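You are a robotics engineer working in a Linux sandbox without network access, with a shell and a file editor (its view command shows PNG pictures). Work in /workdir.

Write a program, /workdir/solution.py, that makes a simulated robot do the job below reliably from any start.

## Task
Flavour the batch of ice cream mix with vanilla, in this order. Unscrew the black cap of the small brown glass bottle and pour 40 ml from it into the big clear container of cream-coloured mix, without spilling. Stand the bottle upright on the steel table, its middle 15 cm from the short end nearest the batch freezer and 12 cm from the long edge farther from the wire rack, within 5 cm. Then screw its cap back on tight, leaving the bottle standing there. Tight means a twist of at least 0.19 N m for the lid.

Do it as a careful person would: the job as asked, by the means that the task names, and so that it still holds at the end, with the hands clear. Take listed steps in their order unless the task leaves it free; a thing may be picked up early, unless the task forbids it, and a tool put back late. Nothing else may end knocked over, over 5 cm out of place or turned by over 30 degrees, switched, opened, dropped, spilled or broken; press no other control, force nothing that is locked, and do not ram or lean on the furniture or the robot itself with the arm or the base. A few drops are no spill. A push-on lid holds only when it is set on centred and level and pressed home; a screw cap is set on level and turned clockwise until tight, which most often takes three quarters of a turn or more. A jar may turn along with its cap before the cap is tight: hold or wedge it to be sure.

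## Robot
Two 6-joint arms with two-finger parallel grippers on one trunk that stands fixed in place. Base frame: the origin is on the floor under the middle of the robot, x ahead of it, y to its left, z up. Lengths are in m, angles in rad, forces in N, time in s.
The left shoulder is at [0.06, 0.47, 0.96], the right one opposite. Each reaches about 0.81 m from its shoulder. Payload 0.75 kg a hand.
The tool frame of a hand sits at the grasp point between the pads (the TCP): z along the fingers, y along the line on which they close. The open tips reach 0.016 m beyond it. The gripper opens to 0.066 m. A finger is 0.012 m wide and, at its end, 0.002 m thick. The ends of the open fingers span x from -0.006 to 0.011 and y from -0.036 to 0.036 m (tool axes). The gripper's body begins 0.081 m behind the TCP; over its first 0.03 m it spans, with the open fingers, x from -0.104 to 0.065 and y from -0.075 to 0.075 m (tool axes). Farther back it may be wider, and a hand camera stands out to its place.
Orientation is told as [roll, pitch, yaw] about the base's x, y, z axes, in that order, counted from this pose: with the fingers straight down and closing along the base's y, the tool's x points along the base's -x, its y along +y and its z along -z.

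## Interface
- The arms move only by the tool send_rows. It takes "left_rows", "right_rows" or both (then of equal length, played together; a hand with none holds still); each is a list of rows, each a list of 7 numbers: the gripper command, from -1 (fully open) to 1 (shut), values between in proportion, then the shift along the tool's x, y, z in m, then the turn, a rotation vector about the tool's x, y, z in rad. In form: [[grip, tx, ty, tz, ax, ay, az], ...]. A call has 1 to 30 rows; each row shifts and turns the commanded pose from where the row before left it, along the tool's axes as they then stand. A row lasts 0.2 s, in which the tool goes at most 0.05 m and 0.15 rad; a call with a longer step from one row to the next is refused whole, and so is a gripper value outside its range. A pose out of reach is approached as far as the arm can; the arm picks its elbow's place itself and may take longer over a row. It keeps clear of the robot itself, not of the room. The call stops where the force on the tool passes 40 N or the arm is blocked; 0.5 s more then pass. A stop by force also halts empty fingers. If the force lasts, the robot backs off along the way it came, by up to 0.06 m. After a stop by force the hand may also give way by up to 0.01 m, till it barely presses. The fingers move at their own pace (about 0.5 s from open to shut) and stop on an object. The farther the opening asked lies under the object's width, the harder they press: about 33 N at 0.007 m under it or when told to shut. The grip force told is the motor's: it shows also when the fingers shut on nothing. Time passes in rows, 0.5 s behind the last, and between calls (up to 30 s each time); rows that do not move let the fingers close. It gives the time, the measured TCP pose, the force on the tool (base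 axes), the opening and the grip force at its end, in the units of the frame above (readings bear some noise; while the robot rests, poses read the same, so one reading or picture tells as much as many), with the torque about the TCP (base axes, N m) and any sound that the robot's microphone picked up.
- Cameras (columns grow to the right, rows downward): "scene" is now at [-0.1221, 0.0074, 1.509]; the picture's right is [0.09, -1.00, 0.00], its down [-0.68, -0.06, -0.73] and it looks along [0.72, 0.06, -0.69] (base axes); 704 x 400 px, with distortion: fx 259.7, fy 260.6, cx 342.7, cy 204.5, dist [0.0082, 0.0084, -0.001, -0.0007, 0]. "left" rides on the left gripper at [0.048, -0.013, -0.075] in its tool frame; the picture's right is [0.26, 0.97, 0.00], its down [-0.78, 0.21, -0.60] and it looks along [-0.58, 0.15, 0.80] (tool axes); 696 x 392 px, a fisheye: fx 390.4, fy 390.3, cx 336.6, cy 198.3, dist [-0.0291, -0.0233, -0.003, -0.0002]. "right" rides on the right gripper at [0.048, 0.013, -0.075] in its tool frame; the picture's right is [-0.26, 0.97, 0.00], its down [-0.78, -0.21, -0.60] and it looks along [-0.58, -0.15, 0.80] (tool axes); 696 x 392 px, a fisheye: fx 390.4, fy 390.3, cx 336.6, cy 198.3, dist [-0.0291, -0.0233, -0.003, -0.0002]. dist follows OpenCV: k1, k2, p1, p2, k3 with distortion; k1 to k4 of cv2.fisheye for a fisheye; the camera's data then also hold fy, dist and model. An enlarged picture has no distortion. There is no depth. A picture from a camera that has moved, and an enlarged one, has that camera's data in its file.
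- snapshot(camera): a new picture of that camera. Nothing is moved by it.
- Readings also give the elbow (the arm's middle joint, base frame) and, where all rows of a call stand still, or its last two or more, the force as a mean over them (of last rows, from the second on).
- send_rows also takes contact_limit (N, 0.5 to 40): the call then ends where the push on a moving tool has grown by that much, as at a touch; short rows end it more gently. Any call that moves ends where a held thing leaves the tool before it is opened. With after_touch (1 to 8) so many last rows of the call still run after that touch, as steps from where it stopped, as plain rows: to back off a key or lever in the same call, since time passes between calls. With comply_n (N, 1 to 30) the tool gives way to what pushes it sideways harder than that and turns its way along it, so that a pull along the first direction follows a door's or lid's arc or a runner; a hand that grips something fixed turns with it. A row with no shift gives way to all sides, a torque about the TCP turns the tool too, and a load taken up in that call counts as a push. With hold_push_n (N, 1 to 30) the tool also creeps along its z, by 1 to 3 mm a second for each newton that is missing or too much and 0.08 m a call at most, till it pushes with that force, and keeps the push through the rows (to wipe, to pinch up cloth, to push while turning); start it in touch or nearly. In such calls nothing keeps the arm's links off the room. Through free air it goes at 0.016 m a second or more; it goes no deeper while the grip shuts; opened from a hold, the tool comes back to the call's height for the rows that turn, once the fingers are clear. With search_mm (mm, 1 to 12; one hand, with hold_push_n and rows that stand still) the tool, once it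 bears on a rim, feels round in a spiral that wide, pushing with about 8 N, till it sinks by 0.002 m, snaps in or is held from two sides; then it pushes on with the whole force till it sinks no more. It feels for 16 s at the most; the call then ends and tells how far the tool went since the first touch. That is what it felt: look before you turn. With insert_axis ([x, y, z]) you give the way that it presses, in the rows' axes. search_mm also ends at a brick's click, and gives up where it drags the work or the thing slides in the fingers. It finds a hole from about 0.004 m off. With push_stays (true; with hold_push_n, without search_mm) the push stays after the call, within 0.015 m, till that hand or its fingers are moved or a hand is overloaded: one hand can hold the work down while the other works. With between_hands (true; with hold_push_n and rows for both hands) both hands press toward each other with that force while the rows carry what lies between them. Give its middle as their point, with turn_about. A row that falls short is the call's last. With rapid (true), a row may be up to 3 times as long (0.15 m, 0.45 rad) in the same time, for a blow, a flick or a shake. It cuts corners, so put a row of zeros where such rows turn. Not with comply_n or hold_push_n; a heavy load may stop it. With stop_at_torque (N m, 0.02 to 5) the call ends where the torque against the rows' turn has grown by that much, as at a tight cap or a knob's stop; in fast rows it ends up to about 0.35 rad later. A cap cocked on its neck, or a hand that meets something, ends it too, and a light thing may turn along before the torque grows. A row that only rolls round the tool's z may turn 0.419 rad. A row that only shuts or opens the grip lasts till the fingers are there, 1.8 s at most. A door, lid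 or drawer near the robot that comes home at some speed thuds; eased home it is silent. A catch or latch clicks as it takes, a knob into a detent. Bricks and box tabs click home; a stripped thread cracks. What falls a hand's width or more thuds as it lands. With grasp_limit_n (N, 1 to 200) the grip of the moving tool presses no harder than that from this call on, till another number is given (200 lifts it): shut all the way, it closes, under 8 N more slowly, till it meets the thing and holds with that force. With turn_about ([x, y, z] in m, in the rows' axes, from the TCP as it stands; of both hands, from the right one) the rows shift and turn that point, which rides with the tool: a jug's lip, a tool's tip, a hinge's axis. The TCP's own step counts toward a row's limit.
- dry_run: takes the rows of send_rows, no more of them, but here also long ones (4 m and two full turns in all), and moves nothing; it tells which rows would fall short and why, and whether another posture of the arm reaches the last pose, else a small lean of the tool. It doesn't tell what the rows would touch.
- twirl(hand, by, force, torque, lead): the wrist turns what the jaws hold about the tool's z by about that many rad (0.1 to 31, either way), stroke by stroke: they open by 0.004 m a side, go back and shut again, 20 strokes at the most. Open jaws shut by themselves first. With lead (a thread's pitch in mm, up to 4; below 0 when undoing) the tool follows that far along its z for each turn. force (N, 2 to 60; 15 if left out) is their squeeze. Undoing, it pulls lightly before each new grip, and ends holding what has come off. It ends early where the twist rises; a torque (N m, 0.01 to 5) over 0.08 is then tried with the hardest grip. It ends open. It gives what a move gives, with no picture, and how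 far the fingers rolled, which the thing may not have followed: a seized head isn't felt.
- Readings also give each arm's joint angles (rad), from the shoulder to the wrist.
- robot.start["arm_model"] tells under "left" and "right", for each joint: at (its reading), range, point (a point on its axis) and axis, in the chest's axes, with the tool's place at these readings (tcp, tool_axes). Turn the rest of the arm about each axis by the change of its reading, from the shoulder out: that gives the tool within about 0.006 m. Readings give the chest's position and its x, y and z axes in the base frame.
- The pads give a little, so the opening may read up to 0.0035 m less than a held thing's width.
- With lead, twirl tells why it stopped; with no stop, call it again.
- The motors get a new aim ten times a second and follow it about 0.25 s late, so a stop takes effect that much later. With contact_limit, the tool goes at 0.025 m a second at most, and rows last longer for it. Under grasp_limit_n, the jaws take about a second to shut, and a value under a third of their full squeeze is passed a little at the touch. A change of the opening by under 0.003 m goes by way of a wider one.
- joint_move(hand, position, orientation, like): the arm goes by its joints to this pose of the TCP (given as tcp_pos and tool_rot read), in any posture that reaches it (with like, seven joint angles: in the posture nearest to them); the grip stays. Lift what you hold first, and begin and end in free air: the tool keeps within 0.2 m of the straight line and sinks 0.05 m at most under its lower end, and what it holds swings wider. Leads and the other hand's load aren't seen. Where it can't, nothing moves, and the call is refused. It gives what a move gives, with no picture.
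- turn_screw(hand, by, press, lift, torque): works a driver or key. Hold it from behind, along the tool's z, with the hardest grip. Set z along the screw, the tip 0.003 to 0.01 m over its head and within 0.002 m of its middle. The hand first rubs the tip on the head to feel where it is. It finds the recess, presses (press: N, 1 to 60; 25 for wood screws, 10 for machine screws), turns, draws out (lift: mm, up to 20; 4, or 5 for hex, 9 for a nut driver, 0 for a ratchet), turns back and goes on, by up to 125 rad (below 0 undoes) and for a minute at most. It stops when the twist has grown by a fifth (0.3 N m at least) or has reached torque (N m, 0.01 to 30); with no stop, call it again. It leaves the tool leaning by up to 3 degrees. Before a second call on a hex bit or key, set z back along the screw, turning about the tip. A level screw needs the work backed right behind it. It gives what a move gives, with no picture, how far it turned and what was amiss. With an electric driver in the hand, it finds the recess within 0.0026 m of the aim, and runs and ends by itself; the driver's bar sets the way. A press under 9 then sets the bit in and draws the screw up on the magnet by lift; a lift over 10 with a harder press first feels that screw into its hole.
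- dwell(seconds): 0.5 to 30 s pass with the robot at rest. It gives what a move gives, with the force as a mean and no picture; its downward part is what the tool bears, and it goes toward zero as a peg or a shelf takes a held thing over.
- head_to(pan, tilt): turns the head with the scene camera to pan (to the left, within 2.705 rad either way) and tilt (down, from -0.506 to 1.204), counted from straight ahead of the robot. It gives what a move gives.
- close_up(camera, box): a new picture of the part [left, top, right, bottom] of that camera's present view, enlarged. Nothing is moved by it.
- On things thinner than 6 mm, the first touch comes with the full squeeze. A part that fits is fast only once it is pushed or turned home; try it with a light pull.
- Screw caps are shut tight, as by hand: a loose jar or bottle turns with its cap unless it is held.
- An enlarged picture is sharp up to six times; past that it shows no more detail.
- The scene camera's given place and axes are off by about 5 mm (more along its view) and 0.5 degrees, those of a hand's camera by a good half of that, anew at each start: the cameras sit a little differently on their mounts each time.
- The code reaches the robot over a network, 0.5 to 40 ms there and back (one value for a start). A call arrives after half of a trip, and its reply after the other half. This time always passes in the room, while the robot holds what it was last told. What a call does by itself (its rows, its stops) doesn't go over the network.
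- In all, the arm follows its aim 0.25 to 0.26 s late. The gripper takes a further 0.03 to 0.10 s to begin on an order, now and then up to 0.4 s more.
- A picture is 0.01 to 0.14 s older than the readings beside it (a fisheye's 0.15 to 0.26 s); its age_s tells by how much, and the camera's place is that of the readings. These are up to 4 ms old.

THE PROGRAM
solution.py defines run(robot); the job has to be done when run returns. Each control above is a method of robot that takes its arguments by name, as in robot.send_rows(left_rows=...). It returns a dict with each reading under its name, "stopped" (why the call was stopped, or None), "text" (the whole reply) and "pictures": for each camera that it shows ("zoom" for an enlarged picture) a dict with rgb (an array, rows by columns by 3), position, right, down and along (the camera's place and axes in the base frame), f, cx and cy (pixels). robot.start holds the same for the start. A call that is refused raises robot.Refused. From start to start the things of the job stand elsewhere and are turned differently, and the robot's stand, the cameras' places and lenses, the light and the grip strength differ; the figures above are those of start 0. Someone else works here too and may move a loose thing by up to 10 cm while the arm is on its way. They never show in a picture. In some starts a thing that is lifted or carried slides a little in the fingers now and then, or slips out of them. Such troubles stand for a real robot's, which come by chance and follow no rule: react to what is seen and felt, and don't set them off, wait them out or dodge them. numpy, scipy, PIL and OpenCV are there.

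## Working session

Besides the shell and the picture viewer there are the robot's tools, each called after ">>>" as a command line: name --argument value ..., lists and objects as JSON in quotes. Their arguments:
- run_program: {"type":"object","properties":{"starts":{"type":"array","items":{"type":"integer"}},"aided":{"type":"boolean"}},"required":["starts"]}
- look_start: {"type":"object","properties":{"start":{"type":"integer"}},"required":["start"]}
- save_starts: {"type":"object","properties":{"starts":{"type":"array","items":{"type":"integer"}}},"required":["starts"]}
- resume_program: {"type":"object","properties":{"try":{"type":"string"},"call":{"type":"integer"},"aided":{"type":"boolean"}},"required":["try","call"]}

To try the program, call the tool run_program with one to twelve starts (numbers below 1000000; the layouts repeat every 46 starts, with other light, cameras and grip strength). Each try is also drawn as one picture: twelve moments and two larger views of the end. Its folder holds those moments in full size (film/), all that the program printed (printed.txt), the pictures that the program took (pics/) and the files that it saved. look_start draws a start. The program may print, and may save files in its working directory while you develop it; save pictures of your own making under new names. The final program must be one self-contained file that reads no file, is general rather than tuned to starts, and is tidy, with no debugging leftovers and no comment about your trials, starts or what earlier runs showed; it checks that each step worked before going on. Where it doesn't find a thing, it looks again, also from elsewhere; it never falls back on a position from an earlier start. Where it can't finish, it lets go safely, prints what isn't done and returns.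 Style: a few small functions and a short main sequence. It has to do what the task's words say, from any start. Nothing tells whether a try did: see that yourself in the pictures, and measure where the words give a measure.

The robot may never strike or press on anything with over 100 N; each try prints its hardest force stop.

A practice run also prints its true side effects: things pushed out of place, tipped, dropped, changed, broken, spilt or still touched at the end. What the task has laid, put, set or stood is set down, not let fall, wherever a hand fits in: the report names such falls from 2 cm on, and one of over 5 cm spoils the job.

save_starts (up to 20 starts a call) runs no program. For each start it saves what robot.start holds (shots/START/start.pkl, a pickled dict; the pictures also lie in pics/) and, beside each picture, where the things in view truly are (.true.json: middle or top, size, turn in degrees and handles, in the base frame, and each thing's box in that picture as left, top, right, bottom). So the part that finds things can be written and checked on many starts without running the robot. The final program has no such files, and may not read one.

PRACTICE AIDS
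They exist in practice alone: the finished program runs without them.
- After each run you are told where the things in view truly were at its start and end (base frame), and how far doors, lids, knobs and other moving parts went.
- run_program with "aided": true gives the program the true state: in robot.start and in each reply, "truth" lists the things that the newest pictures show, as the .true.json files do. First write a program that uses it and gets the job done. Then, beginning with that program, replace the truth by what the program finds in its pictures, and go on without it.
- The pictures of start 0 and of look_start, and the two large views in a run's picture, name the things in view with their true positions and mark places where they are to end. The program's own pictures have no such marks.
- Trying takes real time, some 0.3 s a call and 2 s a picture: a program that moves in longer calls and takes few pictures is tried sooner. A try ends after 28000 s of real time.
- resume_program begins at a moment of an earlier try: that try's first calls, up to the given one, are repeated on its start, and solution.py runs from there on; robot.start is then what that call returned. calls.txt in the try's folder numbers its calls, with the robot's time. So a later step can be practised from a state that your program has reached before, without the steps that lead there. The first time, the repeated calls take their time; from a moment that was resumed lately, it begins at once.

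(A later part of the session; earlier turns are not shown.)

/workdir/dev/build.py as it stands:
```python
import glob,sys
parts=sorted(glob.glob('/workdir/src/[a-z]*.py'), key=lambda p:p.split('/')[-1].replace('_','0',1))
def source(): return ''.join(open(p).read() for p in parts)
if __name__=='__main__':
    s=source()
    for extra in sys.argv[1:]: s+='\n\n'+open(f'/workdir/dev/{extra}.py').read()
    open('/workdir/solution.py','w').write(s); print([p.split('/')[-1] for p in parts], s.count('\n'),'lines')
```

```bash
cd /workdir && python3 dev/build.py && ls runs | tail -20 && for r in runs/030* runs/032*; do echo == $r; grep -E "liquid_surface|  tip |look_at_load open|LIFT_B|Poured" $r/printed.txt | cut -c1-150; done
```

```text
['a_head.py', 'b_geom.py', 'c_scene.py', 'd_fit.py', 'd2_bottle.py', 'e_arm.py', 'f_pose.py', 'g_job.py'] 1196 lines
023_start0
024_start0
025_start0
025_start1
025_start4
025_start5
026_start5
027_start1
028_start4
029_start4
030_start0
030_start1
030_start4
030_start5
031_start0
032_start1
032_start2
032_start4
032_start6
033_start6
== runs/030_start0
[ 13.9 #15] LIFT_BOTTLE right
[163.6 #122] LIFT_BOTTLE right
[182.1 #138]   liquid_surface level 0.0836 up [0.009, -0.001, 1.0] clear 0.64 vol 191.6
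[193.4 #148]   fit 16 look_at_load open q 0.94 foot [0.0704, -0.0006, 0.0126] d mm [-0.1, -0.6, 0.7] axis [-0.973, 0.008, -0.231]
[203.9 #152]   tip aim 76.1 reached 76.1 poured before 0.0 (4)
[207.7 #157]   fit 17 look_at_load open q 0.90 foot [0.0702, -0.0006, 0.0127] d mm [-0.1, 0.0, 0.0] axis [-0.973, 0.008, -0.232]
[207.7 #157]   liquid_surface level 0.0764 up [-0.972, -0.022, -0.235] clear 0.67 vol 174.5
[218.4 #161]   tip aim 78.1 reached 78.0 poured before 17.1 (4)
[222.3 #166]   fit 18 look_at_load open q 0.92 foot [0.0703, -0.0006, 0.0128] d mm [0.1, -0.0, 0.1] axis [-0.972, 0.008, -0.233]
[222.3 #166]   liquid_surface level 0.0726 up [-0.972, -0.002, -0.234] clear 0.70 vol 165.5
[233.2 #170]   tip aim 79.3 reached 79.3 poured before 26.1 (4)
[234.7 #173]   fit 19 look_at_load open q 0.94 foot [0.0704, -0.0006, 0.0128] d mm [0.1, 0.0, -0.0] axis [-0.972, 0.008, -0.233]
[234.7 #173]   liquid_surface level 0.0694 up [-0.972, 0.003, -0.234] clear 0.71 vol 157.9
[245.5 #177]   tip aim 80.0 reached 80.0 poured before 33.7 (4)
[248.1 #181]   fit 20 look_at_load open q 0.93 foot [0.0703, -0.0006, 0.0128] d mm [-0.1, -0.0, 0.1] axis [-0.972, 0.009, -0.235]
[248.1 #181]   liquid_surface level 0.0646 up [-0.972, 0.019, -0.233] clear 0.61 vol 146.5
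[254.8 #187]   fit 21 look_at_load open q 0.95 foot [0.0704, -0.0006, 0.0129] d mm [0.1, 0.0, 0.1] axis [-0.972, 0.009, -0.234]
Poured 45 ml; the bottle stands at its place, its cap tight.
== runs/030_start1
[106.5 #72] LIFT_BOTTLE right
[125.9 #88]   liquid_surface level 0.0842 up [0.017, 0.026, 1.0] clear 0.58 vol 193.0
== runs/030_start4
[ 13.2 #15] LIFT_BOTTLE left
[151.7 #112] LIFT_BOTTLE left
[169.0 #127]   liquid_surface level 0.0836 up [0.023, -0.015, 1.0] clear 0.57 vol 191.6
[180.3 #136]   fit 16 look_at_load open q 0.89 foot [0.072, 0.0001, 0.0127] d mm [1.6, 0.1, 0.7] axis [-0.977, -0.0, -0.213]
[187.5 #140]   tip aim 76.1 reached 0.2 poured before 0.0 (4)
[189.8 #144]   fit 17 look_at_load open q 0.85 foot [0.0722, 0.0001, 0.0128] d mm [0.2, 0.0, 0.1] axis [-0.977, -0.001, -0.214]
[189.8 #144]   liquid_surface level 0.0838 up [-0.977, -0.006, -0.213] clear 0.43 vol 192.1
[200.6 #148]   tip aim 76.4 reached 75.9 poured before -0.5 (4)
[203.1 #152]   fit 18 look_at_load open q 0.86 foot [0.0722, 0.0001, 0.0127] d mm [-0.0, -0.0, -0.1] axis [-0.973, 0.002, -0.229]
[203.1 #152]   liquid_surface level 0.0806 up [-0.974, -0.023, -0.225] clear 0.62 vol 184.5
[213.7 #156]   tip aim 78.8 reached 78.0 poured before 7.1 (4)
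[215.1 #159]   fit 19 look_at_load open q 0.87 foot [0.0721, 0.0001, 0.0128] d mm [-0.1, -0.0, 0.1] axis [-0.973, 0.002, -0.23]
[215.1 #159]   liquid_surface level 0.0736 up [-0.974, -0.027, -0.225] clear 0.71 vol 167.9
[225.7 #163]   tip aim 79.5 reached 79.2 poured before 23.8 (4)
[227.2 #166]   fit 20 look_at_load open q 0.86 foot [0.0736, 0.0001, 0.0128] d mm [1.5, 0.0, 0.0] axis [-0.964, 0.002, -0.267]
[227.2 #166]   liquid_surface level 0.0714 up [-0.965, -0.042, -0.26] clear 0.71 vol 162.6
[238.0 #170]   tip aim 80.2 reached 79.5 poured before 29.0 (4)
[239.5 #173]   fit 21 look_at_load open q 0.85 foot [0.0742, -0.001, 0.0128] d mm [0.6, -1.1, 0.0] axis [-0.956, 0.021, -0.294]
[239.5 #173]   liquid_surface level 0.0698 up [-0.958, -0.038, -0.285] clear 0.72 vol 158.8
[250.4 #177]   tip aim 80.3 reached 80.1 poured before 32.8 (4)
[252.7 #181]   fit 22 look_at_load open q 0.80 foot [0.0751, -0.0028, 0.0159] d mm [0.9, -1.9, 3.1] axis [-0.937, 0.046, -0.348]
[252.7 #181]   liquid_surface level 0.0678 up [-0.941, -0.013, -0.339] clear 0.31 vol 154.1
[263.7 #185]   tip aim 80.4 reached 80.1 poured before 37.5 (4)
[266.1 #189]   fit 23 look_at_load open q 0.85 foot [0.0744, -0.002, 0.0172] d mm [-0.6, 0.8, 1.3] axis [-0.93, 0.036, -0.365]
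[266.1 #189]   liquid_surface level 0.0684 up [-0.923, 0.095, -0.373] clear 0.31 vol 155.5
[276.6 #193]   tip aim 80.9 reached 80.4 poured before 36.1 (4)
[278.0 #196]   fit 24 look_at_load open q 0.86 foot [0.0744, -0.0021, 0.0174] d mm [-0.1, -0.0, 0.2] axis [-0.929, 0.037, -0.368]
[278.0 #196]   liquid_surface level 0.0686 up [-0.922, 0.096, -0.376] clear 0.31 vol 156.0
[288.5 #200]   tip aim 81.3 reached 80.7 poured before 35.6 (4)
[290.0 #203]   fit 25 look_at_load open q 0.88 foot [0.0742, -0.0021, 0.0206] d mm [-0.2, 0.0, 3.2] axis [-0.91, 0.036, -0.413]
[290.0 #203]   liquid_surface level 0.0710 up [-0.902, 0.095, -0.42] clear 0.27 vol 161.7
[300.9 #207]   tip aim 82.0 reached 81.7 poured before 29.9 (4)
[303.2 #211]   fit 26 look_at_load open q 0.87 foot [0.074, -0.0021, 0.021] d mm [-0.1, -0.0, 0.4] axis [-0.907, 0.036, -0.419]
[303.2 #211]   liquid_surface level 0.0714 up [-0.9, 0.09, -0.425] clear 0.40 vol 162.6
[314.1 #215]   tip aim 83.1 reached 82.5 poured before 29.0 (4)
[315.5 #218]   fit 27 look_at_load open q 0.94 foot [0.0731, -0.0023, 0.0244] d mm [-0.9, -0.2, 3.4] axis [-0.883, 0.039, -0.468]
[315.5 #218]   liquid_surface level 0.0740 up [-0.875, 0.093, -0.474] clear 0.38 vol 168.8
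[327.0 #222]   tip aim 84.4 reached 83.7 poured before 22.8 (4)
[328.6 #225]   fit 28 look_at_load open q 0.94 foot [0.073, -0.0022, 0.0247] d mm [-0.1, 0.1, 0.3] axis [-0.881, 0.038, -0.472]
[328.6 #225]   liquid_surface level 0.0742 up [-0.879, 0.053, -0.474] clear 0.38 vol 169.3
[340.2 #229]   tip aim 85.6 reached 83.0 poured before 22.3 (4)
[342.7 #233]   fit 29 look_at_load open q 0.93 foot [0.073, -0.0023, 0.0247] d mm [0.0, -0.0, -0.0] axis [-0.881, 0.038, -0.472]
[342.7 #233]   liquid_surface level 0.0650 up [-0.886, -0.021, -0.464] clear 0.42 vol 147.4
[349.6 #239]   fit 30 look_at_load open q 0.94 foot [0.073, -0.0022, 0.0246] d mm [-0.1, 0.0, -0.1] axis [-0.882, 0.038, -0.47]
== runs/030_start5
[ 13.6 #15] LIFT_BOTTLE left
[147.5 #112] LIFT_BOTTLE right
[162.4 #125]   liquid_surface level 0.0848 up [0.029, -0.033, 0.999] clear 0.49 vol 194.4
[173.7 #135]   fit 16 look_at_load open q 0.84 foot [0.0716, 0.0009, 0.0114] d mm [1.2, 0.9, -0.5] axis [-0.972, -0.013, -0.236]
[184.0 #139]   tip aim 75.7 reached 75.2 poured before 0.0 (4)
[186.5 #143]   fit 17 look_at_load open q 0.83 foot [0.0716, 0.0009, 0.0117] d mm [-0.1, 0.0, 0.3] axis [-0.971, -0.014, -0.239]
[186.5 #143]   liquid_surface level 0.0834 up [-0.972, 0.021, -0.233] clear 0.39 vol 191.1
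[197.4 #147]   tip aim 78.6 reached 78.0 poured before 3.3 (4)
[199.8 #151]   fit 18 look_at_load open q 0.81 foot [0.0714, 0.0009, 0.0115] d mm [-0.1, 0.0, -0.2] axis [-0.971, -0.014, -0.238]
[199.8 #151]   liquid_surface level 0.0728 up [-0.973, 0.02, -0.231] clear 0.47 vol 166.0
[210.5 #155]   tip aim 79.1 reached 79.1 poured before 28.5 (4)
[213.1 #159]   fit 19 look_at_load open q 0.82 foot [0.0715, 0.0009, 0.0116] d mm [0.1, -0.0, 0.1] axis [-0.971, -0.014, -0.238]
[213.1 #159]   liquid_surface level 0.0694 up [-0.972, 0.02, -0.232] clear 0.50 vol 157.9
[223.8 #163]   tip aim 79.6 reached 78.8 poured before 36.6 (4)
[226.2 #167]   fit 20 look_at_load open q 0.86 foot [0.0716, 0.0009, 0.0116] d mm [0.1, -0.0, -0.0] axis [-0.971, -0.014, -0.238]
[226.2 #167]   liquid_surface level 0.0696 up [-0.972, 0.015, -0.233] clear 0.50 vol 158.3
[236.8 #171]   tip aim 79.9 reached 79.6 poured before 36.1 (4)
[239.4 #175]   fit 21 look_at_load open q 0.81 foot [0.0716, 0.0009, 0.0117] d mm [0.0, 0.0, 0.1] axis [-0.971, -0.015, -0.239]
[239.4 #175]   liquid_surface level 0.0670 up [-0.972, 0.02, -0.233] clear 0.49 vol 152.2
[246.1 #181]   fit 22 look_at_load open q 0.83 foot [0.0718, 0.0008, 0.0119] d mm [0.2, -0.1, 0.2] axis [-0.971, -0.013, -0.24]
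Poured 42 ml; the bottle stands at its place, its cap tight.
== runs/032_start1
[107.0 #72] LIFT_BOTTLE right
[123.9 #85]   liquid_surface level 0.0838 up [0.018, 0.026, 1.0] clear 0.54 vol 199.1
[134.8 #95]   fit 11 look_at_load open q 0.87 foot [0.0724, 0.0015, 0.0132] d mm [2.0, 1.5, 1.2] axis [-0.967, -0.018, -0.255]
[138.6 #100]   fit 12 look_at_load open q 0.87 foot [0.0718, 0.0016, 0.013] d mm [-0.6, 0.0, -0.1] axis [-0.967, -0.02, -0.255]
[138.6 #100]   liquid_surface level 0.0838 up [-0.967, -0.01, -0.253] clear 0.62 vol 199.1
[149.1 #104]   tip aim 75.9 reached 75.6 poured before 0.0 (4)
[152.4 #109]   fit 13 look_at_load open q 0.88 foot [0.0731, 0.0001, 0.0131] d mm [1.3, -1.4, 0.1] axis [-0.953, 0.005, -0.302]
[155.3 #113]   fit 14 look_at_load open q 0.91 foot [0.0731, -0.0001, 0.0134] d mm [0.1, -0.2, 0.3] axis [-0.952, 0.008, -0.307]
[161.2 #118]   fit 15 look_at_load open q 0.84 foot [0.0746, -0.0012, 0.0154] d mm [1.4, -1.2, 1.9] axis [-0.942, 0.025, -0.336]
[179.5 #134] LIFT_BOTTLE right
[207.7 #158]   fit 20 look_at_load open q 0.91 foot [0.0711, 0.0009, 0.0107] d mm [0.7, 0.9, -1.2] axis [-0.974, -0.01, -0.224]
[209.5 #161]   fit 21 look_at_load open q 0.91 foot [0.0711, 0.0009, 0.0107] d mm [-0.1, 0.0, -0.0] axis [-0.974, -0.01, -0.224]
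[209.5 #161]   liquid_surface level 0.0798 up [-0.975, -0.001, -0.223] clear 0.65 vol 189.3
[220.2 #165]   tip aim 76.5 reached 76.5 poured before 9.8 (4)
[222.7 #169]   fit 22 look_at_load open q 0.94 foot [0.0709, 0.0009, 0.0108] d mm [-0.2, -0.1, 0.1] axis [-0.974, -0.01, -0.226]
[222.7 #169]   liquid_surface level 0.0768 up [-0.974, -0.005, -0.225] clear 0.73 vol 181.9
[233.5 #173]   tip aim 78.2 reached 77.9 poured before 17.2 (4)
[235.1 #176]   fit 23 look_at_load open q 0.92 foot [0.0709, 0.0008, 0.0109] d mm [0.1, -0.1, 0.1] axis [-0.974, -0.008, -0.228]
[235.1 #176]   liquid_surface level 0.0722 up [-0.974, -0.008, -0.228] clear 0.75 vol 170.6
[245.9 #180]   tip aim 78.7 reached 77.9 poured before 28.6 (4)
[247.4 #183]   fit 24 look_at_load open q 0.90 foot [0.0747, 0.0006, 0.0071] d mm [3.8, -0.2, -3.8] axis [-0.976, -0.003, -0.22]
[247.4 #183]   liquid_surface level 0.0712 up [-0.975, -0.008, -0.22] clear 0.74 vol 168.1
[258.1 #187]   tip aim 78.6 reached 78.0 poured before 31.0 (4)
[259.6 #190]   fit 25 look_at_load open q 0.91 foot [0.0748, 0.0005, 0.0072] d mm [0.1, -0.1, 0.1] axis [-0.975, -0.002, -0.221]
[259.6 #190]   liquid_surface level 0.0714 up [-0.975, 0.003, -0.22] clear 0.74 vol 168.6
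[270.5 #194]   tip aim 79.0 reached 78.8 poured before 30.5 (4)
[271.9 #197]   fit 26 look_at_load open q 0.93 foot [0.078, 0.0008, 0.0064] d mm [3.2, 0.3, -0.8] axis [-0.979, -0.006, -0.206]
[277.9 #202]   fit 27 look_at_load open q 0.90 foot [0.0784, 0.0007, 0.0068] d mm [0.4, -0.1, 0.4] axis [-0.978, -0.005, -0.208]
[297.1 #218] LIFT_BOTTLE right
[327.4 #244]   fit 32 look_at_load open q 0.86 foot [0.0727, 0.0006, 0.0117] d mm [2.3, 0.6, -0.2] axis [-0.966, -0.004, -0.259]
[331.3 #249]   fit 33 look_at_load open q 0.87 foot [0.0724, 0.0005, 0.0118] d mm [-0.3, -0.1, 0.1] axis [-0.965, -0.004, -0.262]
[331.3 #249]   liquid_surface level 0.0700 up [-0.966, 0.006, -0.26] clear 0.70 vol 165.1
[341.8 #253]   tip aim 77.9 reached 77.3 poured before 34.0 (4)
[343.2 #256]   fit 34 look_at_load open q 0.87 foot [0.0723, 0.0005, 0.0117] d mm [-0.1, -0.0, -0.2] axis [-0.966, -0.003, -0.26]
[343.2 #256]   liquid_surface level 0.0698 up [-0.966, 0.007, -0.259] clear 0.69 vol 164.7
[354.1 #260]   tip aim 78.3 reached 77.9 poured before 34.5 (4)
[355.6 #263]   fit 35 look_at_load open q 0.85 foot [0.0726, 0.0006, 0.0117] d mm [0.3, 0.1, 0.0] axis [-0.959, -0.003, -0.285]
[359.2 #268]   fit 36 look_at_load open q 0.86 foot [0.0725, 0.0004, 0.012] d mm [-0.1, -0.2, 0.3] axis [-0.957, -0.001, -0.289]
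[359.2 #268]   liquid_surface level 0.0698 up [-0.957, -0.006, -0.29] clear 0.66 vol 164.7
[369.8 #272]   tip aim 78.6 reached 77.9 poured before 34.5 (4)
[371.4 #275]   fit 37 look_at_load open q 0.85 foot [0.0726, 0.0004, 0.012] d mm [0.1, 0.0, -0.0] axis [-0.957, -0.001, -0.289]
[371.4 #275]   liquid_surface level 0.0696 up [-0.957, -0.006, -0.29] clear 0.66 vol 164.2
[381.9 #279]   tip aim 78.9 reached 78.4 poured before 35.0 (4)
[383.5 #282]   fit 38 look_at_load open q 0.92 foot [0.0734, 0.0004, 0.0139] d mm [0.8, -0.0, 1.8] axis [-0.946, 0.0, -0.324]
[389.5 #287]   fit 39 look_at_load open q 0.83 foot [0.0736, 0.0005, 0.0139] d mm [0.2, 0.0, 0.0] axis [-0.947, -0.0, -0.323]
[406.8 #302] LIFT_BOTTLE right
[435.3 #326]   fit 44 look_at_load open q 0.89 foot [0.0726, 0.0007, 0.0113] d mm [2.1, 0.7, -0.6] axis [-0.97, -0.007, -0.245]
[439.2 #331]   fit 45 look_at_load open q 0.90 foot [0.0722, 0.0007, 0.0113] d mm [-0.3, 0.0, -0.0] axis [-0.969, -0.007, -0.246]
[439.2 #331]   liquid_surface level 0.0686 up [-0.969, -0.007, -0.246] clear 0.68 vol 161.7
[449.7 #335]   tip aim 78.1 reached 77.8 poured before 37.4 (4)
[451.1 #338]   fit 46 look_at_load open q 0.88 foot [0.0723, 0.0007, 0.0113] d mm [0.0, -0.1, 0.0] axis [-0.969, -0.006, -0.246]
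[451.1 #338]   liquid_surface level 0.0688 up [-0.969, -0.011, -0.247] clear 0.68 vol 162.2
[462.0 #342]   tip aim 78.4 reached 78.0 poured before 36.9 (4)
[463.4 #345]   fit 47 look_at_load open q 0.92 foot [0.0724, 0.0006, 0.0115] d mm [0.1, -0.1, 0.2] axis [-0.969, -0.005, -0.248]
[463.4 #345]   liquid_surface level 0.0688 up [-0.969, -0.005, -0.248] clear 0.67 vol 162.2
[474.1 #349]   tip aim 78.7 reached 78.3 poured before 36.9 (4)
[475.5 #352]   fit 48 look_at_load open q 0.88 foot [0.0723, 0.0006, 0.0113] d mm [-0.1, 0.0, -0.3] axis [-0.97, -0.005, -0.245]
[475.5 #352]   liquid_surface level 0.0686 up [-0.969, -0.015, -0.247] clear 0.67 vol 161.7
[486.0 #356]   tip aim 79.0 reached 78.1 poured before 37.4 (4)
[487.6 #359]   fit 49 look_at_load open q 0.86 foot [0.0732, 0.0004, 0.0113] d mm [0.9, -0.2, 0.0] axis [-0.963, 0.0, -0.269]
[489.4 #362]   fit 50 look_at_load open q 0.88 foot [0.0732, 0.0003, 0.0114] d mm [0.0, -0.1, 0.1] axis [-0.962, 0.001, -0.272]
[489.4 #362]   liquid_surface level 0.0690 up [-0.961, -0.018, -0.275] clear 0.70 vol 162.7
[500.1 #366]   tip aim 79.2 reached 78.6 poured before 36.4 (4)
[502.6 #370]   fit 51 look_at_load open q 0.84 foot [0.0731, 0.0004, 0.0114] d mm [-0.1, 0.0, 0.0] axis [-0.962, 0.001, -0.272]
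[502.6 #370]   liquid_surface level 0.0684 up [-0.962, 0.001, -0.272] clear 0.66 vol 161.2
[513.2 #374]   tip aim 79.6 reached 78.7 poured before 37.9 (4)
[514.7 #377]   fit 52 look_at_load open q 0.91 foot [0.0786, 0.0001, 0.0127] d mm [5.5, -0.2, 1.3] axis [-0.958, 0.004, -0.288]
[520.6 #382]   fit 53 look_at_load open q 0.80 foot [0.0785, 0.0002, 0.0126] d mm [-0.1, 0.1, -0.1] axis [-0.958, 0.003, -0.286]
[537.1 #396] LIFT_BOTTLE right
[566.9 #422] LIFT_BOTTLE right
[598.3 #447]   fit 63 look_at_load open q 0.92 foot [0.0696, -0.0002, 0.0123] d mm [-0.8, -0.2, 0.3] axis [-0.974, 0.0, -0.226]
[600.2 #450]   fit 64 look_at_load open q 0.90 foot [0.0696, -0.0002, 0.0123] d mm [0.0, -0.0, 0.1] axis [-0.974, 0.001, -0.227]
[600.2 #450]   liquid_surface level 0.0686 up [-0.974, 0.01, -0.225] clear 0.77 vol 161.7
[610.8 #454]   tip aim 78.1 reached 78.2 poured before 37.4 (4)
[613.2 #458]   fit 65 look_at_load open q 0.89 foot [0.0696, -0.0002, 0.0124] d mm [-0.1, -0.0, 0.0] axis [-0.974, 0.001, -0.228]
[613.2 #458]   liquid_surface level 0.0682 up [-0.974, 0.006, -0.227] clear 0.75 vol 160.7
[619.7 #464]   fit 66 look_at_load open q 0.58 foot [0.0745, -0.0001, 0.0108] d mm [4.9, 0.1, -1.6] axis [-0.965, -0.002, -0.261]
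Poured 38 ml; the bottle stands at its place, its cap tight.
== runs/032_start2
[ 11.4 #13] LIFT_BOTTLE right
[152.4 #110] LIFT_BOTTLE right
[168.8 #124]   liquid_surface level 0.0836 up [-0.018, 0.041, 0.999] clear 0.56 vol 198.6
[180.9 #135]   fit 16 look_at_load open q 0.90 foot [0.0704, -0.0001, 0.0123] d mm [-0.1, -0.1, 0.3] axis [-0.97, 0.003, -0.242]
[189.2 #144]   fit 17 look_at_load open q 0.88 foot [0.0704, -0.0001, 0.0125] d mm [0.0, -0.0, 0.2] axis [-0.97, 0.003, -0.245]
[189.2 #144]   liquid_surface level 0.0844 up [-0.97, 0.003, -0.245] clear 0.32 vol 200.6
[199.9 #148]   tip aim 75.8 reached 75.1 poured before 0.0 (4)
[201.4 #151]   fit 18 look_at_load open q 0.88 foot [0.0704, -0.0001, 0.0124] d mm [0.1, 0.0, -0.1] axis [-0.97, 0.003, -0.244]
[201.4 #151]   liquid_surface level 0.0814 up [-0.97, 0.008, -0.244] clear 0.51 vol 193.2
[212.0 #155]   tip aim 78.0 reached 77.8 poured before 6.4 (4)
[213.5 #158]   fit 19 look_at_load open q 0.88 foot [0.0706, -0.0002, 0.0109] d mm [0.2, -0.0, -1.5] axis [-0.969, -0.001, -0.246]
[213.5 #158]   liquid_surface level 0.0754 up [-0.97, 0.009, -0.245] clear 0.66 vol 178.4
[224.3 #162]   tip aim 79.2 reached 78.8 poured before 21.2 (4)
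[225.7 #165]   fit 20 look_at_load open q 0.88 foot [0.0723, 0.0013, 0.0118] d mm [1.6, 1.4, 0.9] axis [-0.951, -0.026, -0.309]
[232.2 #170]   fit 21 look_at_load open q 0.73 foot [0.0773, 0.0026, 0.0107] d mm [5.1, 1.3, -1.0] axis [-0.941, -0.047, -0.335]
[248.2 #184] LIFT_BOTTLE right
[275.7 #208]   fit 26 look_at_load open q 0.86 foot [0.0698, -0.0005, 0.0127] d mm [-0.6, -0.5, 0.7] axis [-0.974, 0.005, -0.228]
[280.6 #214]   fit 27 look_at_load open q 0.88 foot [0.07, -0.0006, 0.0128] d mm [0.1, -0.0, 0.1] axis [-0.973, 0.006, -0.23]
[280.6 #214]   liquid_surface level 0.0756 up [-0.973, 0.001, -0.231] clear 0.66 vol 178.9
[291.3 #218]   tip aim 77.1 reached 76.2 poured before 20.7 (4)
[292.8 #221]   fit 28 look_at_load open q 0.91 foot [0.0699, -0.0006, 0.0129] d mm [-0.0, -0.0, 0.1] axis [-0.973, 0.006, -0.23]
[292.8 #221]   liquid_surface level 0.0754 up [-0.973, 0.001, -0.231] clear 0.66 vol 178.4
[303.4 #225]   tip aim 78.0 reached 77.5 poured before 21.2 (4)
[304.9 #228]   fit 29 look_at_load open q 0.88 foot [0.07, -0.0005, 0.0128] d mm [0.1, 0.1, -0.0] axis [-0.973, 0.005, -0.23]
[304.9 #228]   liquid_surface level 0.0730 up [-0.973, -0.0, -0.231] clear 0.67 vol 172.5
[315.5 #232]   tip aim 78.5 reached 78.1 poured before 27.1 (4)
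[317.1 #235]   fit 30 look_at_load open q 0.92 foot [0.069, -0.0013, 0.014] d mm [-1.0, -0.8, 1.1] axis [-0.971, 0.011, -0.238]
[317.1 #235]   liquid_surface level 0.0722 up [-0.97, -0.009, -0.241] clear 0.69 vol 170.6
[327.6 #239]   tip aim 78.9 reached 78.6 poured before 29.1 (4)
[329.1 #242]   fit 31 look_at_load open q 0.87 foot [0.0699, -0.0006, 0.0131] d mm [0.9, 0.7, -0.8] axis [-0.963, -0.004, -0.268]
[333.3 #247]   fit 32 look_at_load open q 0.87 foot [0.0701, -0.0011, 0.014] d mm [0.2, -0.5, 0.9] axis [-0.959, 0.006, -0.283]
[333.3 #247]   liquid_surface level 0.0704 up [-0.959, 0.006, -0.283] clear 0.58 vol 166.1
[343.9 #251]   tip aim 79.0 reached 78.6 poured before 33.5 (4)
[348.5 #257]   fit 33 look_at_load open q 0.86 foot [0.0711, 0.0006, 0.0127] d mm [1.0, 1.7, -1.3] axis [-0.953, -0.024, -0.302]
[354.4 #262]   fit 34 look_at_load open q 0.89 foot [0.0718, 0.001, 0.0124] d mm [0.7, 0.4, -0.3] axis [-0.952, -0.022, -0.306]
[370.3 #276] LIFT_BOTTLE right
[398.1 #300]   fit 39 look_at_load open q 0.83 foot [0.0724, -0.0005, 0.0131] d mm [2.0, -0.5, 1.2] axis [-0.966, 0.003, -0.258]
[401.9 #305]   fit 40 look_at_load open q 0.89 foot [0.0714, -0.0014, 0.0143] d mm [-1.0, -0.9, 1.1] axis [-0.964, 0.01, -0.267]
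[401.9 #305]   liquid_surface level 0.0704 up [-0.964, 0.01, -0.267] clear 0.59 vol 166.1
[412.5 #309]   tip aim 77.8 reached 77.2 poured before 33.5 (4)
[413.9 #312]   fit 41 look_at_load open q 0.83 foot [0.0708, -0.0018, 0.0149] d mm [-0.6, -0.4, 0.6] axis [-0.962, 0.013, -0.273]
[413.9 #312]   liquid_surface level 0.0704 up [-0.962, 0.008, -0.274] clear 0.58 vol 166.1
[424.6 #316]   tip aim 78.1 reached 77.3 poured before 33.5 (4)
[426.1 #319]   fit 42 look_at_load open q 0.81 foot [0.0708, -0.0018, 0.015] d mm [0.0, -0.0, 0.1] axis [-0.961, 0.014, -0.275]
[426.1 #319]   liquid_surface level 0.0702 up [-0.961, -0.001, -0.278] clear 0.59 vol 165.6
[436.6 #323]   tip aim 78.4 reached 77.8 poured before 34.0 (4)
[438.2 #326]   fit 43 look_at_load open q 0.86 foot [0.0707, -0.0019, 0.015] d mm [-0.1, -0.1, 0.1] axis [-0.961, 0.015, -0.275]
[438.2 #326]   liquid_surface level 0.0702 up [-0.961, 0.005, -0.277] clear 0.59 vol 165.6
[448.7 #330]   tip aim 78.7 reached 77.9 poured before 34.0 (4)
[450.2 #333]   fit 44 look_at_load open q 0.87 foot [0.0704, -0.0021, 0.0154] d mm [-0.3, -0.2, 0.4] axis [-0.96, 0.016, -0.279]
[450.2 #333]   liquid_surface level 0.0700 up [-0.959, -0.008, -0.283] clear 0.58 vol 165.1
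[461.0 #337]   tip aim 79.0 reached 78.3 poured before 34.5 (4)
[462.5 #340]   fit 45 look_at_load open q 0.87 foot [0.0704, -0.0021, 0.0153] d mm [-0.0, 0.0, -0.1] axis [-0.96, 0.016, -0.278]
[462.5 #340]   liquid_surface level 0.0698 up [-0.96, 0.001, -0.28] clear 0.60 vol 164.7
[473.2 #344]   tip aim 79.4 reached 79.0 poured before 35.0 (4)
[474.8 #347]   fit 46 look_at_load open q 0.88 foot [0.0705, -0.0021, 0.0152] d mm [0.1, 0.0, -0.1] axis [-0.961, 0.016, -0.277]
[474.8 #347]   liquid_surface level 0.0680 up [-0.96, -0.009, -0.281] clear 0.62 vol 160.2
[481.0 #353]   fit 47 look_at_load open q 0.85 foot [0.0745, 0.0009, 0.0132] d mm [4.0, 3.0, -2.1] axis [-0.953, -0.019, -0.303]
Poured 39 ml; the bottle stands at its place, its cap tight.
== runs/032_start4
[ 11.4 #13] LIFT_BOTTLE left
[156.1 #118] LIFT_BOTTLE left
[176.5 #135]   liquid_surface level 0.0830 up [-0.001, -0.001, 1.0] clear 0.65 vol 197.2
[189.5 #146]   fit 16 look_at_load open q 0.23 foot [0.0697, -0.0008, 0.0122] d mm [-0.7, -0.8, 0.2] axis [-0.978, 0.011, -0.209]
[189.5 #146]   liquid_surface level 0.0810 up [-0.975, 0.059, -0.216] clear 0.26 vol 192.2
[199.6 #150]   tip aim 76.5 reached 75.6 poured before 0.0 (4)
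[201.1 #153]   fit 17 look_at_load open q 0.21 foot [0.0704, -0.001, 0.0125] d mm [-0.1, -1.0, 0.6] axis [-0.979, 0.012, -0.206]
[201.1 #153]   liquid_surface level 0.0796 up [-0.979, -0.044, -0.201] clear 0.28 vol 188.8
[211.2 #157]   tip aim 78.3 reached 77.3 poured before 5.9 (4)
[212.6 #160]   fit 18 look_at_load open q 0.22 foot [0.0701, -0.0001, 0.0127] d mm [-0.3, -0.1, 0.7] axis [-0.979, 0.004, -0.204]
[212.6 #160]   liquid_surface level 0.0794 up [-0.978, -0.054, -0.2] clear 0.28 vol 188.3
[223.2 #164]   tip aim 80.3 reached 79.0 poured before 6.4 (4)
[224.8 #167]   fit 19 look_at_load open q 0.21 foot [0.0708, 0.0006, 0.0089] d mm [0.4, 0.6, -3.0] axis [-0.978, -0.003, -0.207]
[224.8 #167]   liquid_surface level 0.0792 up [-0.978, -0.059, -0.199] clear 0.27 vol 187.8
[235.4 #171]   tip aim 81.9 reached 80.5 poured before 6.9 (4)
[236.8 #174]   fit 20 look_at_load open q 0.21 foot [0.0702, -0.001, 0.0132] d mm [-0.2, -1.0, 1.3] axis [-0.978, 0.011, -0.21]
[236.8 #174]   liquid_surface level 0.0792 up [-0.978, -0.059, -0.199] clear 0.27 vol 187.8
[247.3 #178]   tip aim 83.4 reached 82.3 poured before 6.9 (4)
[253.1 #185]   fit 21 look_at_load open q 0.22 foot [0.07, -0.0002, 0.0123] d mm [-0.4, -0.2, 0.4] axis [-0.979, 0.005, -0.205]
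[253.1 #185]   liquid_surface level 0.0794 up [-0.978, -0.049, -0.2] clear 0.28 vol 188.3
[261.1 #192]   fit 22 look_at_load open q 0.19 foot [0.0726, -0.001, 0.0098] d mm [2.2, -1.0, -2.2] axis [-0.977, 0.017, -0.215]
== runs/032_start6
[ 11.3 #13] LIFT_BOTTLE right
[159.8 #121] LIFT_BOTTLE left
[179.2 #137]   liquid_surface level 0.0830 up [0.011, 0.009, 1.0] clear 0.60 vol 197.2
[190.5 #148]   fit 16 look_at_load open q 0.90 foot [0.0724, 0.0002, 0.0102] d mm [2.0, 0.2, -1.8] axis [-0.977, -0.002, -0.212]
[190.5 #148]   liquid_surface level 0.0842 up [-0.975, 0.037, -0.218] clear 0.35 vol 200.1
[200.5 #152]   tip aim 75.9 reached 75.8 poured before 0.0 (4)
[204.9 #158]   fit 17 look_at_load open q 0.91 foot [0.0724, 0.0001, 0.0101] d mm [0.1, -0.1, -0.1] axis [-0.977, -0.001, -0.212]
[204.9 #158]   liquid_surface level 0.0786 up [-0.977, 0.014, -0.214] clear 0.65 vol 186.3
[215.4 #162]   tip aim 77.9 reached 77.7 poured before 12.3 (4)
[216.9 #165]   fit 18 look_at_load open q 0.88 foot [0.0725, 0.0001, 0.0101] d mm [0.0, 0.0, -0.1] axis [-0.978, -0.001, -0.211]
[216.9 #165]   liquid_surface level 0.0726 up [-0.977, 0.019, -0.214] clear 0.72 vol 171.5
[227.6 #169]   tip aim 78.7 reached 78.2 poured before 27.1 (4)
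[229.1 #172]   fit 19 look_at_load open q 0.89 foot [0.0725, 0.0001, 0.0102] d mm [0.1, 0.0, 0.1] axis [-0.977, -0.001, -0.213]
[229.1 #172]   liquid_surface level 0.0706 up [-0.976, 0.024, -0.217] clear 0.72 vol 166.6
[239.6 #176]   tip aim 78.7 reached 77.8 poured before 32.0 (4)
[241.1 #179]   fit 20 look_at_load open q 0.88 foot [0.0724, 0.0001, 0.0102] d mm [-0.1, -0.0, -0.1] axis [-0.977, -0.001, -0.212]
[241.1 #179]   liquid_surface level 0.0704 up [-0.977, 0.014, -0.215] clear 0.73 vol 166.1
[251.7 #183]   tip aim 79.1 reached 78.9 poured before 32.5 (4)
[253.2 #186]   fit 21 look_at_load open q 0.90 foot [0.0723, 0.0, 0.01] d mm [-0.1, -0.0, -0.1] axis [-0.977, -0.0, -0.211]
[253.2 #186]   liquid_surface level 0.0692 up [-0.977, 0.02, -0.214] clear 0.73 vol 163.2
[263.9 #190]   tip aim 79.2 reached 78.1 poured before 35.5 (4)
[265.5 #193]   fit 22 look_at_load open q 0.95 foot [0.0725, 0.0, 0.0101] d mm [0.1, -0.0, 0.0] axis [-0.977, -0.0, -0.211]
[265.5 #193]   liquid_surface level 0.0690 up [-0.977, 0.02, -0.214] clear 0.73 vol 162.7
[276.1 #197]   tip aim 79.5 reached 79.0 poured before 36.0 (4)
[277.5 #200]   fit 23 look_at_load open q 0.93 foot [0.0724, 0.0, 0.01] d mm [-0.1, -0.0, -0.0] axis [-0.977, 0.0, -0.211]
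[277.5 #200]   liquid_surface level 0.0682 up [-0.977, 0.01, -0.213] clear 0.74 vol 160.7
[288.1 #204]   tip aim 79.1 reached 78.5 poured before 37.9 (4)
[289.5 #207]   fit 24 look_at_load open q 0.89 foot [0.0725, 0.0002, 0.0103] d mm [0.1, 0.2, 0.3] axis [-0.977, -0.001, -0.215]
[289.5 #207]   liquid_surface level 0.0680 up [-0.976, 0.013, -0.217] clear 0.74 vol 160.2
[296.1 #213]   fit 25 look_at_load open q 0.90 foot [0.0726, 0.0004, 0.0106] d mm [0.1, 0.2, 0.2] axis [-0.976, -0.005, -0.218]
Poured 38 ml; the bottle stands at its place, its cap tight.
```

```bash
cd /workdir && for r in runs/030_start0 runs/030_start5 runs/032_start1 runs/032_start2 runs/032_start6; do echo == $r; grep -E "look_at_load cap|TAKE_CAP|SET_CAP|LAY_CAP|SNUG|touch_down|neck q" $r/printed.txt | cut -c1-150 | awk '/TAKE_CAP/{p=1} p'; done
```

```text
== runs/030_start0
[272.3 #204] TAKE_CAP
[307.5 #231] SET_CAP 
[310.5 #234]   fit 30 look_at_load cap q 0.68 foot [0.0013, -0.0002, 0.0166] d mm [1.3, -0.2, -2.4] axis [-0.008, -0.003, -1.0]
[318.6 #243]   fit 33 set_cap neck q 0.85 foot [0.3275, -0.0909, 0.8891] d mm [-0.1, -0.3, 0.3] axis [-0.014, -0.009, 1.0]
[321.3 #246]   fit 34 set_cap neck q 0.97 foot [0.3271, -0.0912, 0.8903] d mm [-0.4, -0.4, 1.2] axis [-0.014, -0.01, 1.0]
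[333.9 #256]   touch_down r -0.0018 at [0.324, -0.0938, 1.031] (4)
[334.9 #258]   fit 35 set_cap neck q 1.00 foot [0.3275, -0.0915, 0.8901] d mm [0.4, -0.3, -0.2] axis [-0.014, -0.01, 1.0]
[336.1 #260]   fit 36 look_at_load cap q 0.77 foot [0.0008, -0.0002, 0.0172] d mm [-0.5, 0.0, 0.6] axis [0.004, -0.001, -1.0]
[352.8 #266] SNUG  
== runs/030_start5
[264.6 #199] TAKE_CAP
[299.6 #228] SET_CAP 
[302.7 #231]   fit 31 look_at_load cap q 0.62 foot [-0.0002, -0.0003, 0.0183] d mm [-0.2, -0.3, -0.7] axis [0.004, 0.004, -1.0]
[317.2 #246]   fit 34 set_cap neck q 0.89 foot [0.4195, -0.0942, 0.89] d mm [-0.1, -0.5, 0.2] axis [-0.022, 0.014, 1.0]
[320.0 #249]   fit 35 set_cap neck q 0.90 foot [0.4195, -0.094, 0.8915] d mm [-0.0, 0.2, 1.5] axis [-0.022, 0.014, 1.0]
[325.5 #253]   touch_down r 0.0054 at [0.4163, -0.0926, 1.0412] (4)
[326.5 #255]   fit 36 set_cap neck q 0.89 foot [0.4194, -0.0946, 0.8914] d mm [-0.1, -0.6, -0.1] axis [-0.023, 0.014, 1.0]
[327.7 #257]   fit 37 look_at_load cap q 0.66 foot [0.0004, -0.0001, 0.0176] d mm [0.6, 0.2, -0.7] axis [0.007, -0.008, -1.0]
[331.8 #261]   fit 38 set_cap neck q 0.86 foot [0.4194, -0.0945, 0.8898] d mm [0.0, 0.0, -1.6] axis [-0.022, 0.014, 1.0]
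[341.2 #270]   fit 39 set_cap neck q 0.90 foot [0.4196, -0.0947, 0.8912] d mm [0.1, -0.1, 1.4] axis [-0.022, 0.014, 1.0]
[355.2 #281]   touch_down r -0.0020 at [0.4148, -0.0929, 1.0327] (5)
[356.2 #283]   fit 40 set_cap neck q 0.92 foot [0.4189, -0.0944, 0.891] d mm [-0.7, 0.2, -0.2] axis [-0.022, 0.014, 1.0]
[357.4 #285]   fit 41 look_at_load cap q 0.62 foot [0.0, -0.0002, 0.018] d mm [-0.4, -0.1, 0.4] axis [0.02, -0.007, -1.0]
[375.7 #294] SNUG  
== runs/032_start1
[641.1 #485] TAKE_CAP
[697.8 #528] SET_CAP 
[700.2 #531]   fit 75 look_at_load cap q 0.55 foot [-0.0002, -0.0002, 0.0185] d mm [-0.2, -0.2, -0.5] axis [-0.009, -0.001, -1.0]
[707.0 #539]   fit 78 set_cap neck q 0.85 foot [0.351, -0.2045, 0.8918] d mm [-0.0, 0.5, 0.3] axis [0.004, 0.036, 0.999]
[713.3 #545]   fit 79 set_cap neck q 0.91 foot [0.3511, -0.2044, 0.8944] d mm [0.1, 0.1, 2.6] axis [0.003, 0.036, 0.999]
[723.6 #553]   touch_down r -0.0058 at [0.3516, -0.1979, 1.033] (7)
[724.6 #555]   fit 80 set_cap neck q 0.96 foot [0.3515, -0.2029, 0.8903] d mm [0.3, 1.5, -4.1] axis [0.003, 0.036, 0.999]
[725.9 #557]   fit 81 look_at_load cap q 0.66 foot [-0.0009, -0.0003, 0.0193] d mm [-0.8, -0.1, 0.8] axis [0.003, 0.008, -1.0]
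[742.0 #563] SNUG  
== runs/032_start2
[497.2 #370] TAKE_CAP
[543.2 #406] SET_CAP 
[545.1 #409]   fit 57 look_at_load cap q 0.67 foot [0.0006, -0.0002, 0.0179] d mm [0.6, -0.2, -1.1] axis [0.003, 0.006, -1.0]
[552.2 #417]   fit 60 set_cap neck q 0.90 foot [0.3775, -0.2056, 0.8891] d mm [0.2, 0.3, 0.3] axis [-0.0, 0.029, 1.0]
[555.1 #420]   fit 61 set_cap neck q 1.00 foot [0.3775, -0.2054, 0.8904] d mm [-0.0, 0.1, 1.3] axis [0.0, 0.029, 1.0]
[562.7 #426]   touch_down r 0.0064 at [0.377, -0.1998, 1.0406] (3)
[563.7 #428]   fit 62 set_cap neck q 0.85 foot [0.3777, -0.2054, 0.8904] d mm [0.2, 0.0, 0.0] axis [-0.0, 0.029, 1.0]
[564.9 #430]   fit 63 look_at_load cap q 0.80 foot [0.0007, -0.0002, 0.018] d mm [0.1, -0.0, 0.1] axis [-0.036, 0.002, -0.999]
[569.2 #434]   fit 64 set_cap neck q 0.89 foot [0.3777, -0.2059, 0.8892] d mm [0.1, -0.5, -1.3] axis [0.0, 0.029, 1.0]
[573.7 #439]   fit 65 set_cap neck q 1.00 foot [0.3775, -0.2058, 0.8907] d mm [-0.2, 0.1, 1.6] axis [0.0, 0.029, 1.0]
[583.2 #446]   touch_down r -0.0025 at [0.3768, -0.2014, 1.0322] (5)
[584.3 #448]   fit 66 set_cap neck q 1.00 foot [0.3782, -0.2049, 0.8904] d mm [0.8, 0.9, -0.4] axis [-0.0, 0.029, 1.0]
[585.5 #450]   fit 67 look_at_load cap q 0.73 foot [0.0007, -0.0002, 0.0181] d mm [-0.0, 0.0, 0.1] axis [-0.031, 0.0, -1.0]
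[605.6 #460] SNUG  
== runs/032_start6
[314.6 #231] TAKE_CAP
[359.4 #265] SET_CAP 
[361.6 #268]   fit 34 look_at_load cap q 0.73 foot [0.0003, 0.0005, 0.0201] d mm [0.3, 0.5, 1.1] axis [0.004, 0.005, -1.0]
[378.2 #285]   fit 37 set_cap neck q 0.90 foot [0.345, 0.0547, 0.8921] d mm [0.6, 0.7, 0.4] axis [0.029, 0.049, 0.998]
[383.8 #291]   fit 38 set_cap neck q 0.97 foot [0.3456, 0.0554, 0.8932] d mm [0.5, 0.7, 1.1] axis [0.028, 0.048, 0.998]
[397.9 #303]   touch_down l 0.0058 at [0.3497, 0.0637, 1.0448] (3)
[398.9 #305]   fit 39 set_cap neck q 0.90 foot [0.3458, 0.0563, 0.8935] d mm [0.2, 0.9, 0.3] axis [0.028, 0.048, 0.998]
[400.2 #307]   fit 40 look_at_load cap q 0.56 foot [-0.0001, 0.0006, 0.0205] d mm [-0.4, 0.1, 0.4] axis [0.012, -0.0, -1.0]
[407.6 #314]   fit 41 set_cap neck q 0.88 foot [0.3455, 0.0553, 0.8926] d mm [-0.3, -1.0, -0.9] axis [0.029, 0.049, 0.998]
[413.6 #320]   fit 42 set_cap neck q 0.88 foot [0.3459, 0.0561, 0.8933] d mm [0.4, 0.8, 0.6] axis [0.029, 0.048, 0.998]
[424.0 #328]   touch_down l 0.0050 at [0.35, 0.0631, 1.0445] (5)
[425.0 #330]   fit 43 set_cap neck q 0.97 foot [0.3461, 0.0563, 0.8931] d mm [0.2, 0.2, -0.2] axis [0.029, 0.048, 0.998]
[426.2 #332]   fit 44 look_at_load cap q 0.69 foot [-0.0002, 0.0006, 0.0206] d mm [-0.1, 0.0, 0.1] axis [0.02, -0.005, -1.0]
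[434.0 #339]   fit 45 set_cap neck q 0.87 foot [0.3451, 0.0554, 0.8924] d mm [-1.0, -0.9, -0.6] axis [0.029, 0.049, 0.998]
[443.0 #348]   fit 46 set_cap neck q 0.95 foot [0.3457, 0.0562, 0.8927] d mm [0.6, 0.7, 0.3] axis [0.029, 0.048, 0.998]
[456.9 #359]   touch_down l -0.0021 at [0.3497, 0.0632, 1.037] (5)
[458.0 #361]   fit 47 set_cap neck q 1.00 foot [0.3452, 0.057, 0.8936] d mm [-0.5, 0.8, 0.9] axis [0.029, 0.047, 0.998]
[459.1 #363]   fit 48 look_at_load cap q 0.67 foot [-0.0003, 0.0007, 0.0205] d mm [-0.1, 0.0, -0.1] axis [0.018, -0.005, -1.0]
[474.6 #369] SNUG  
```

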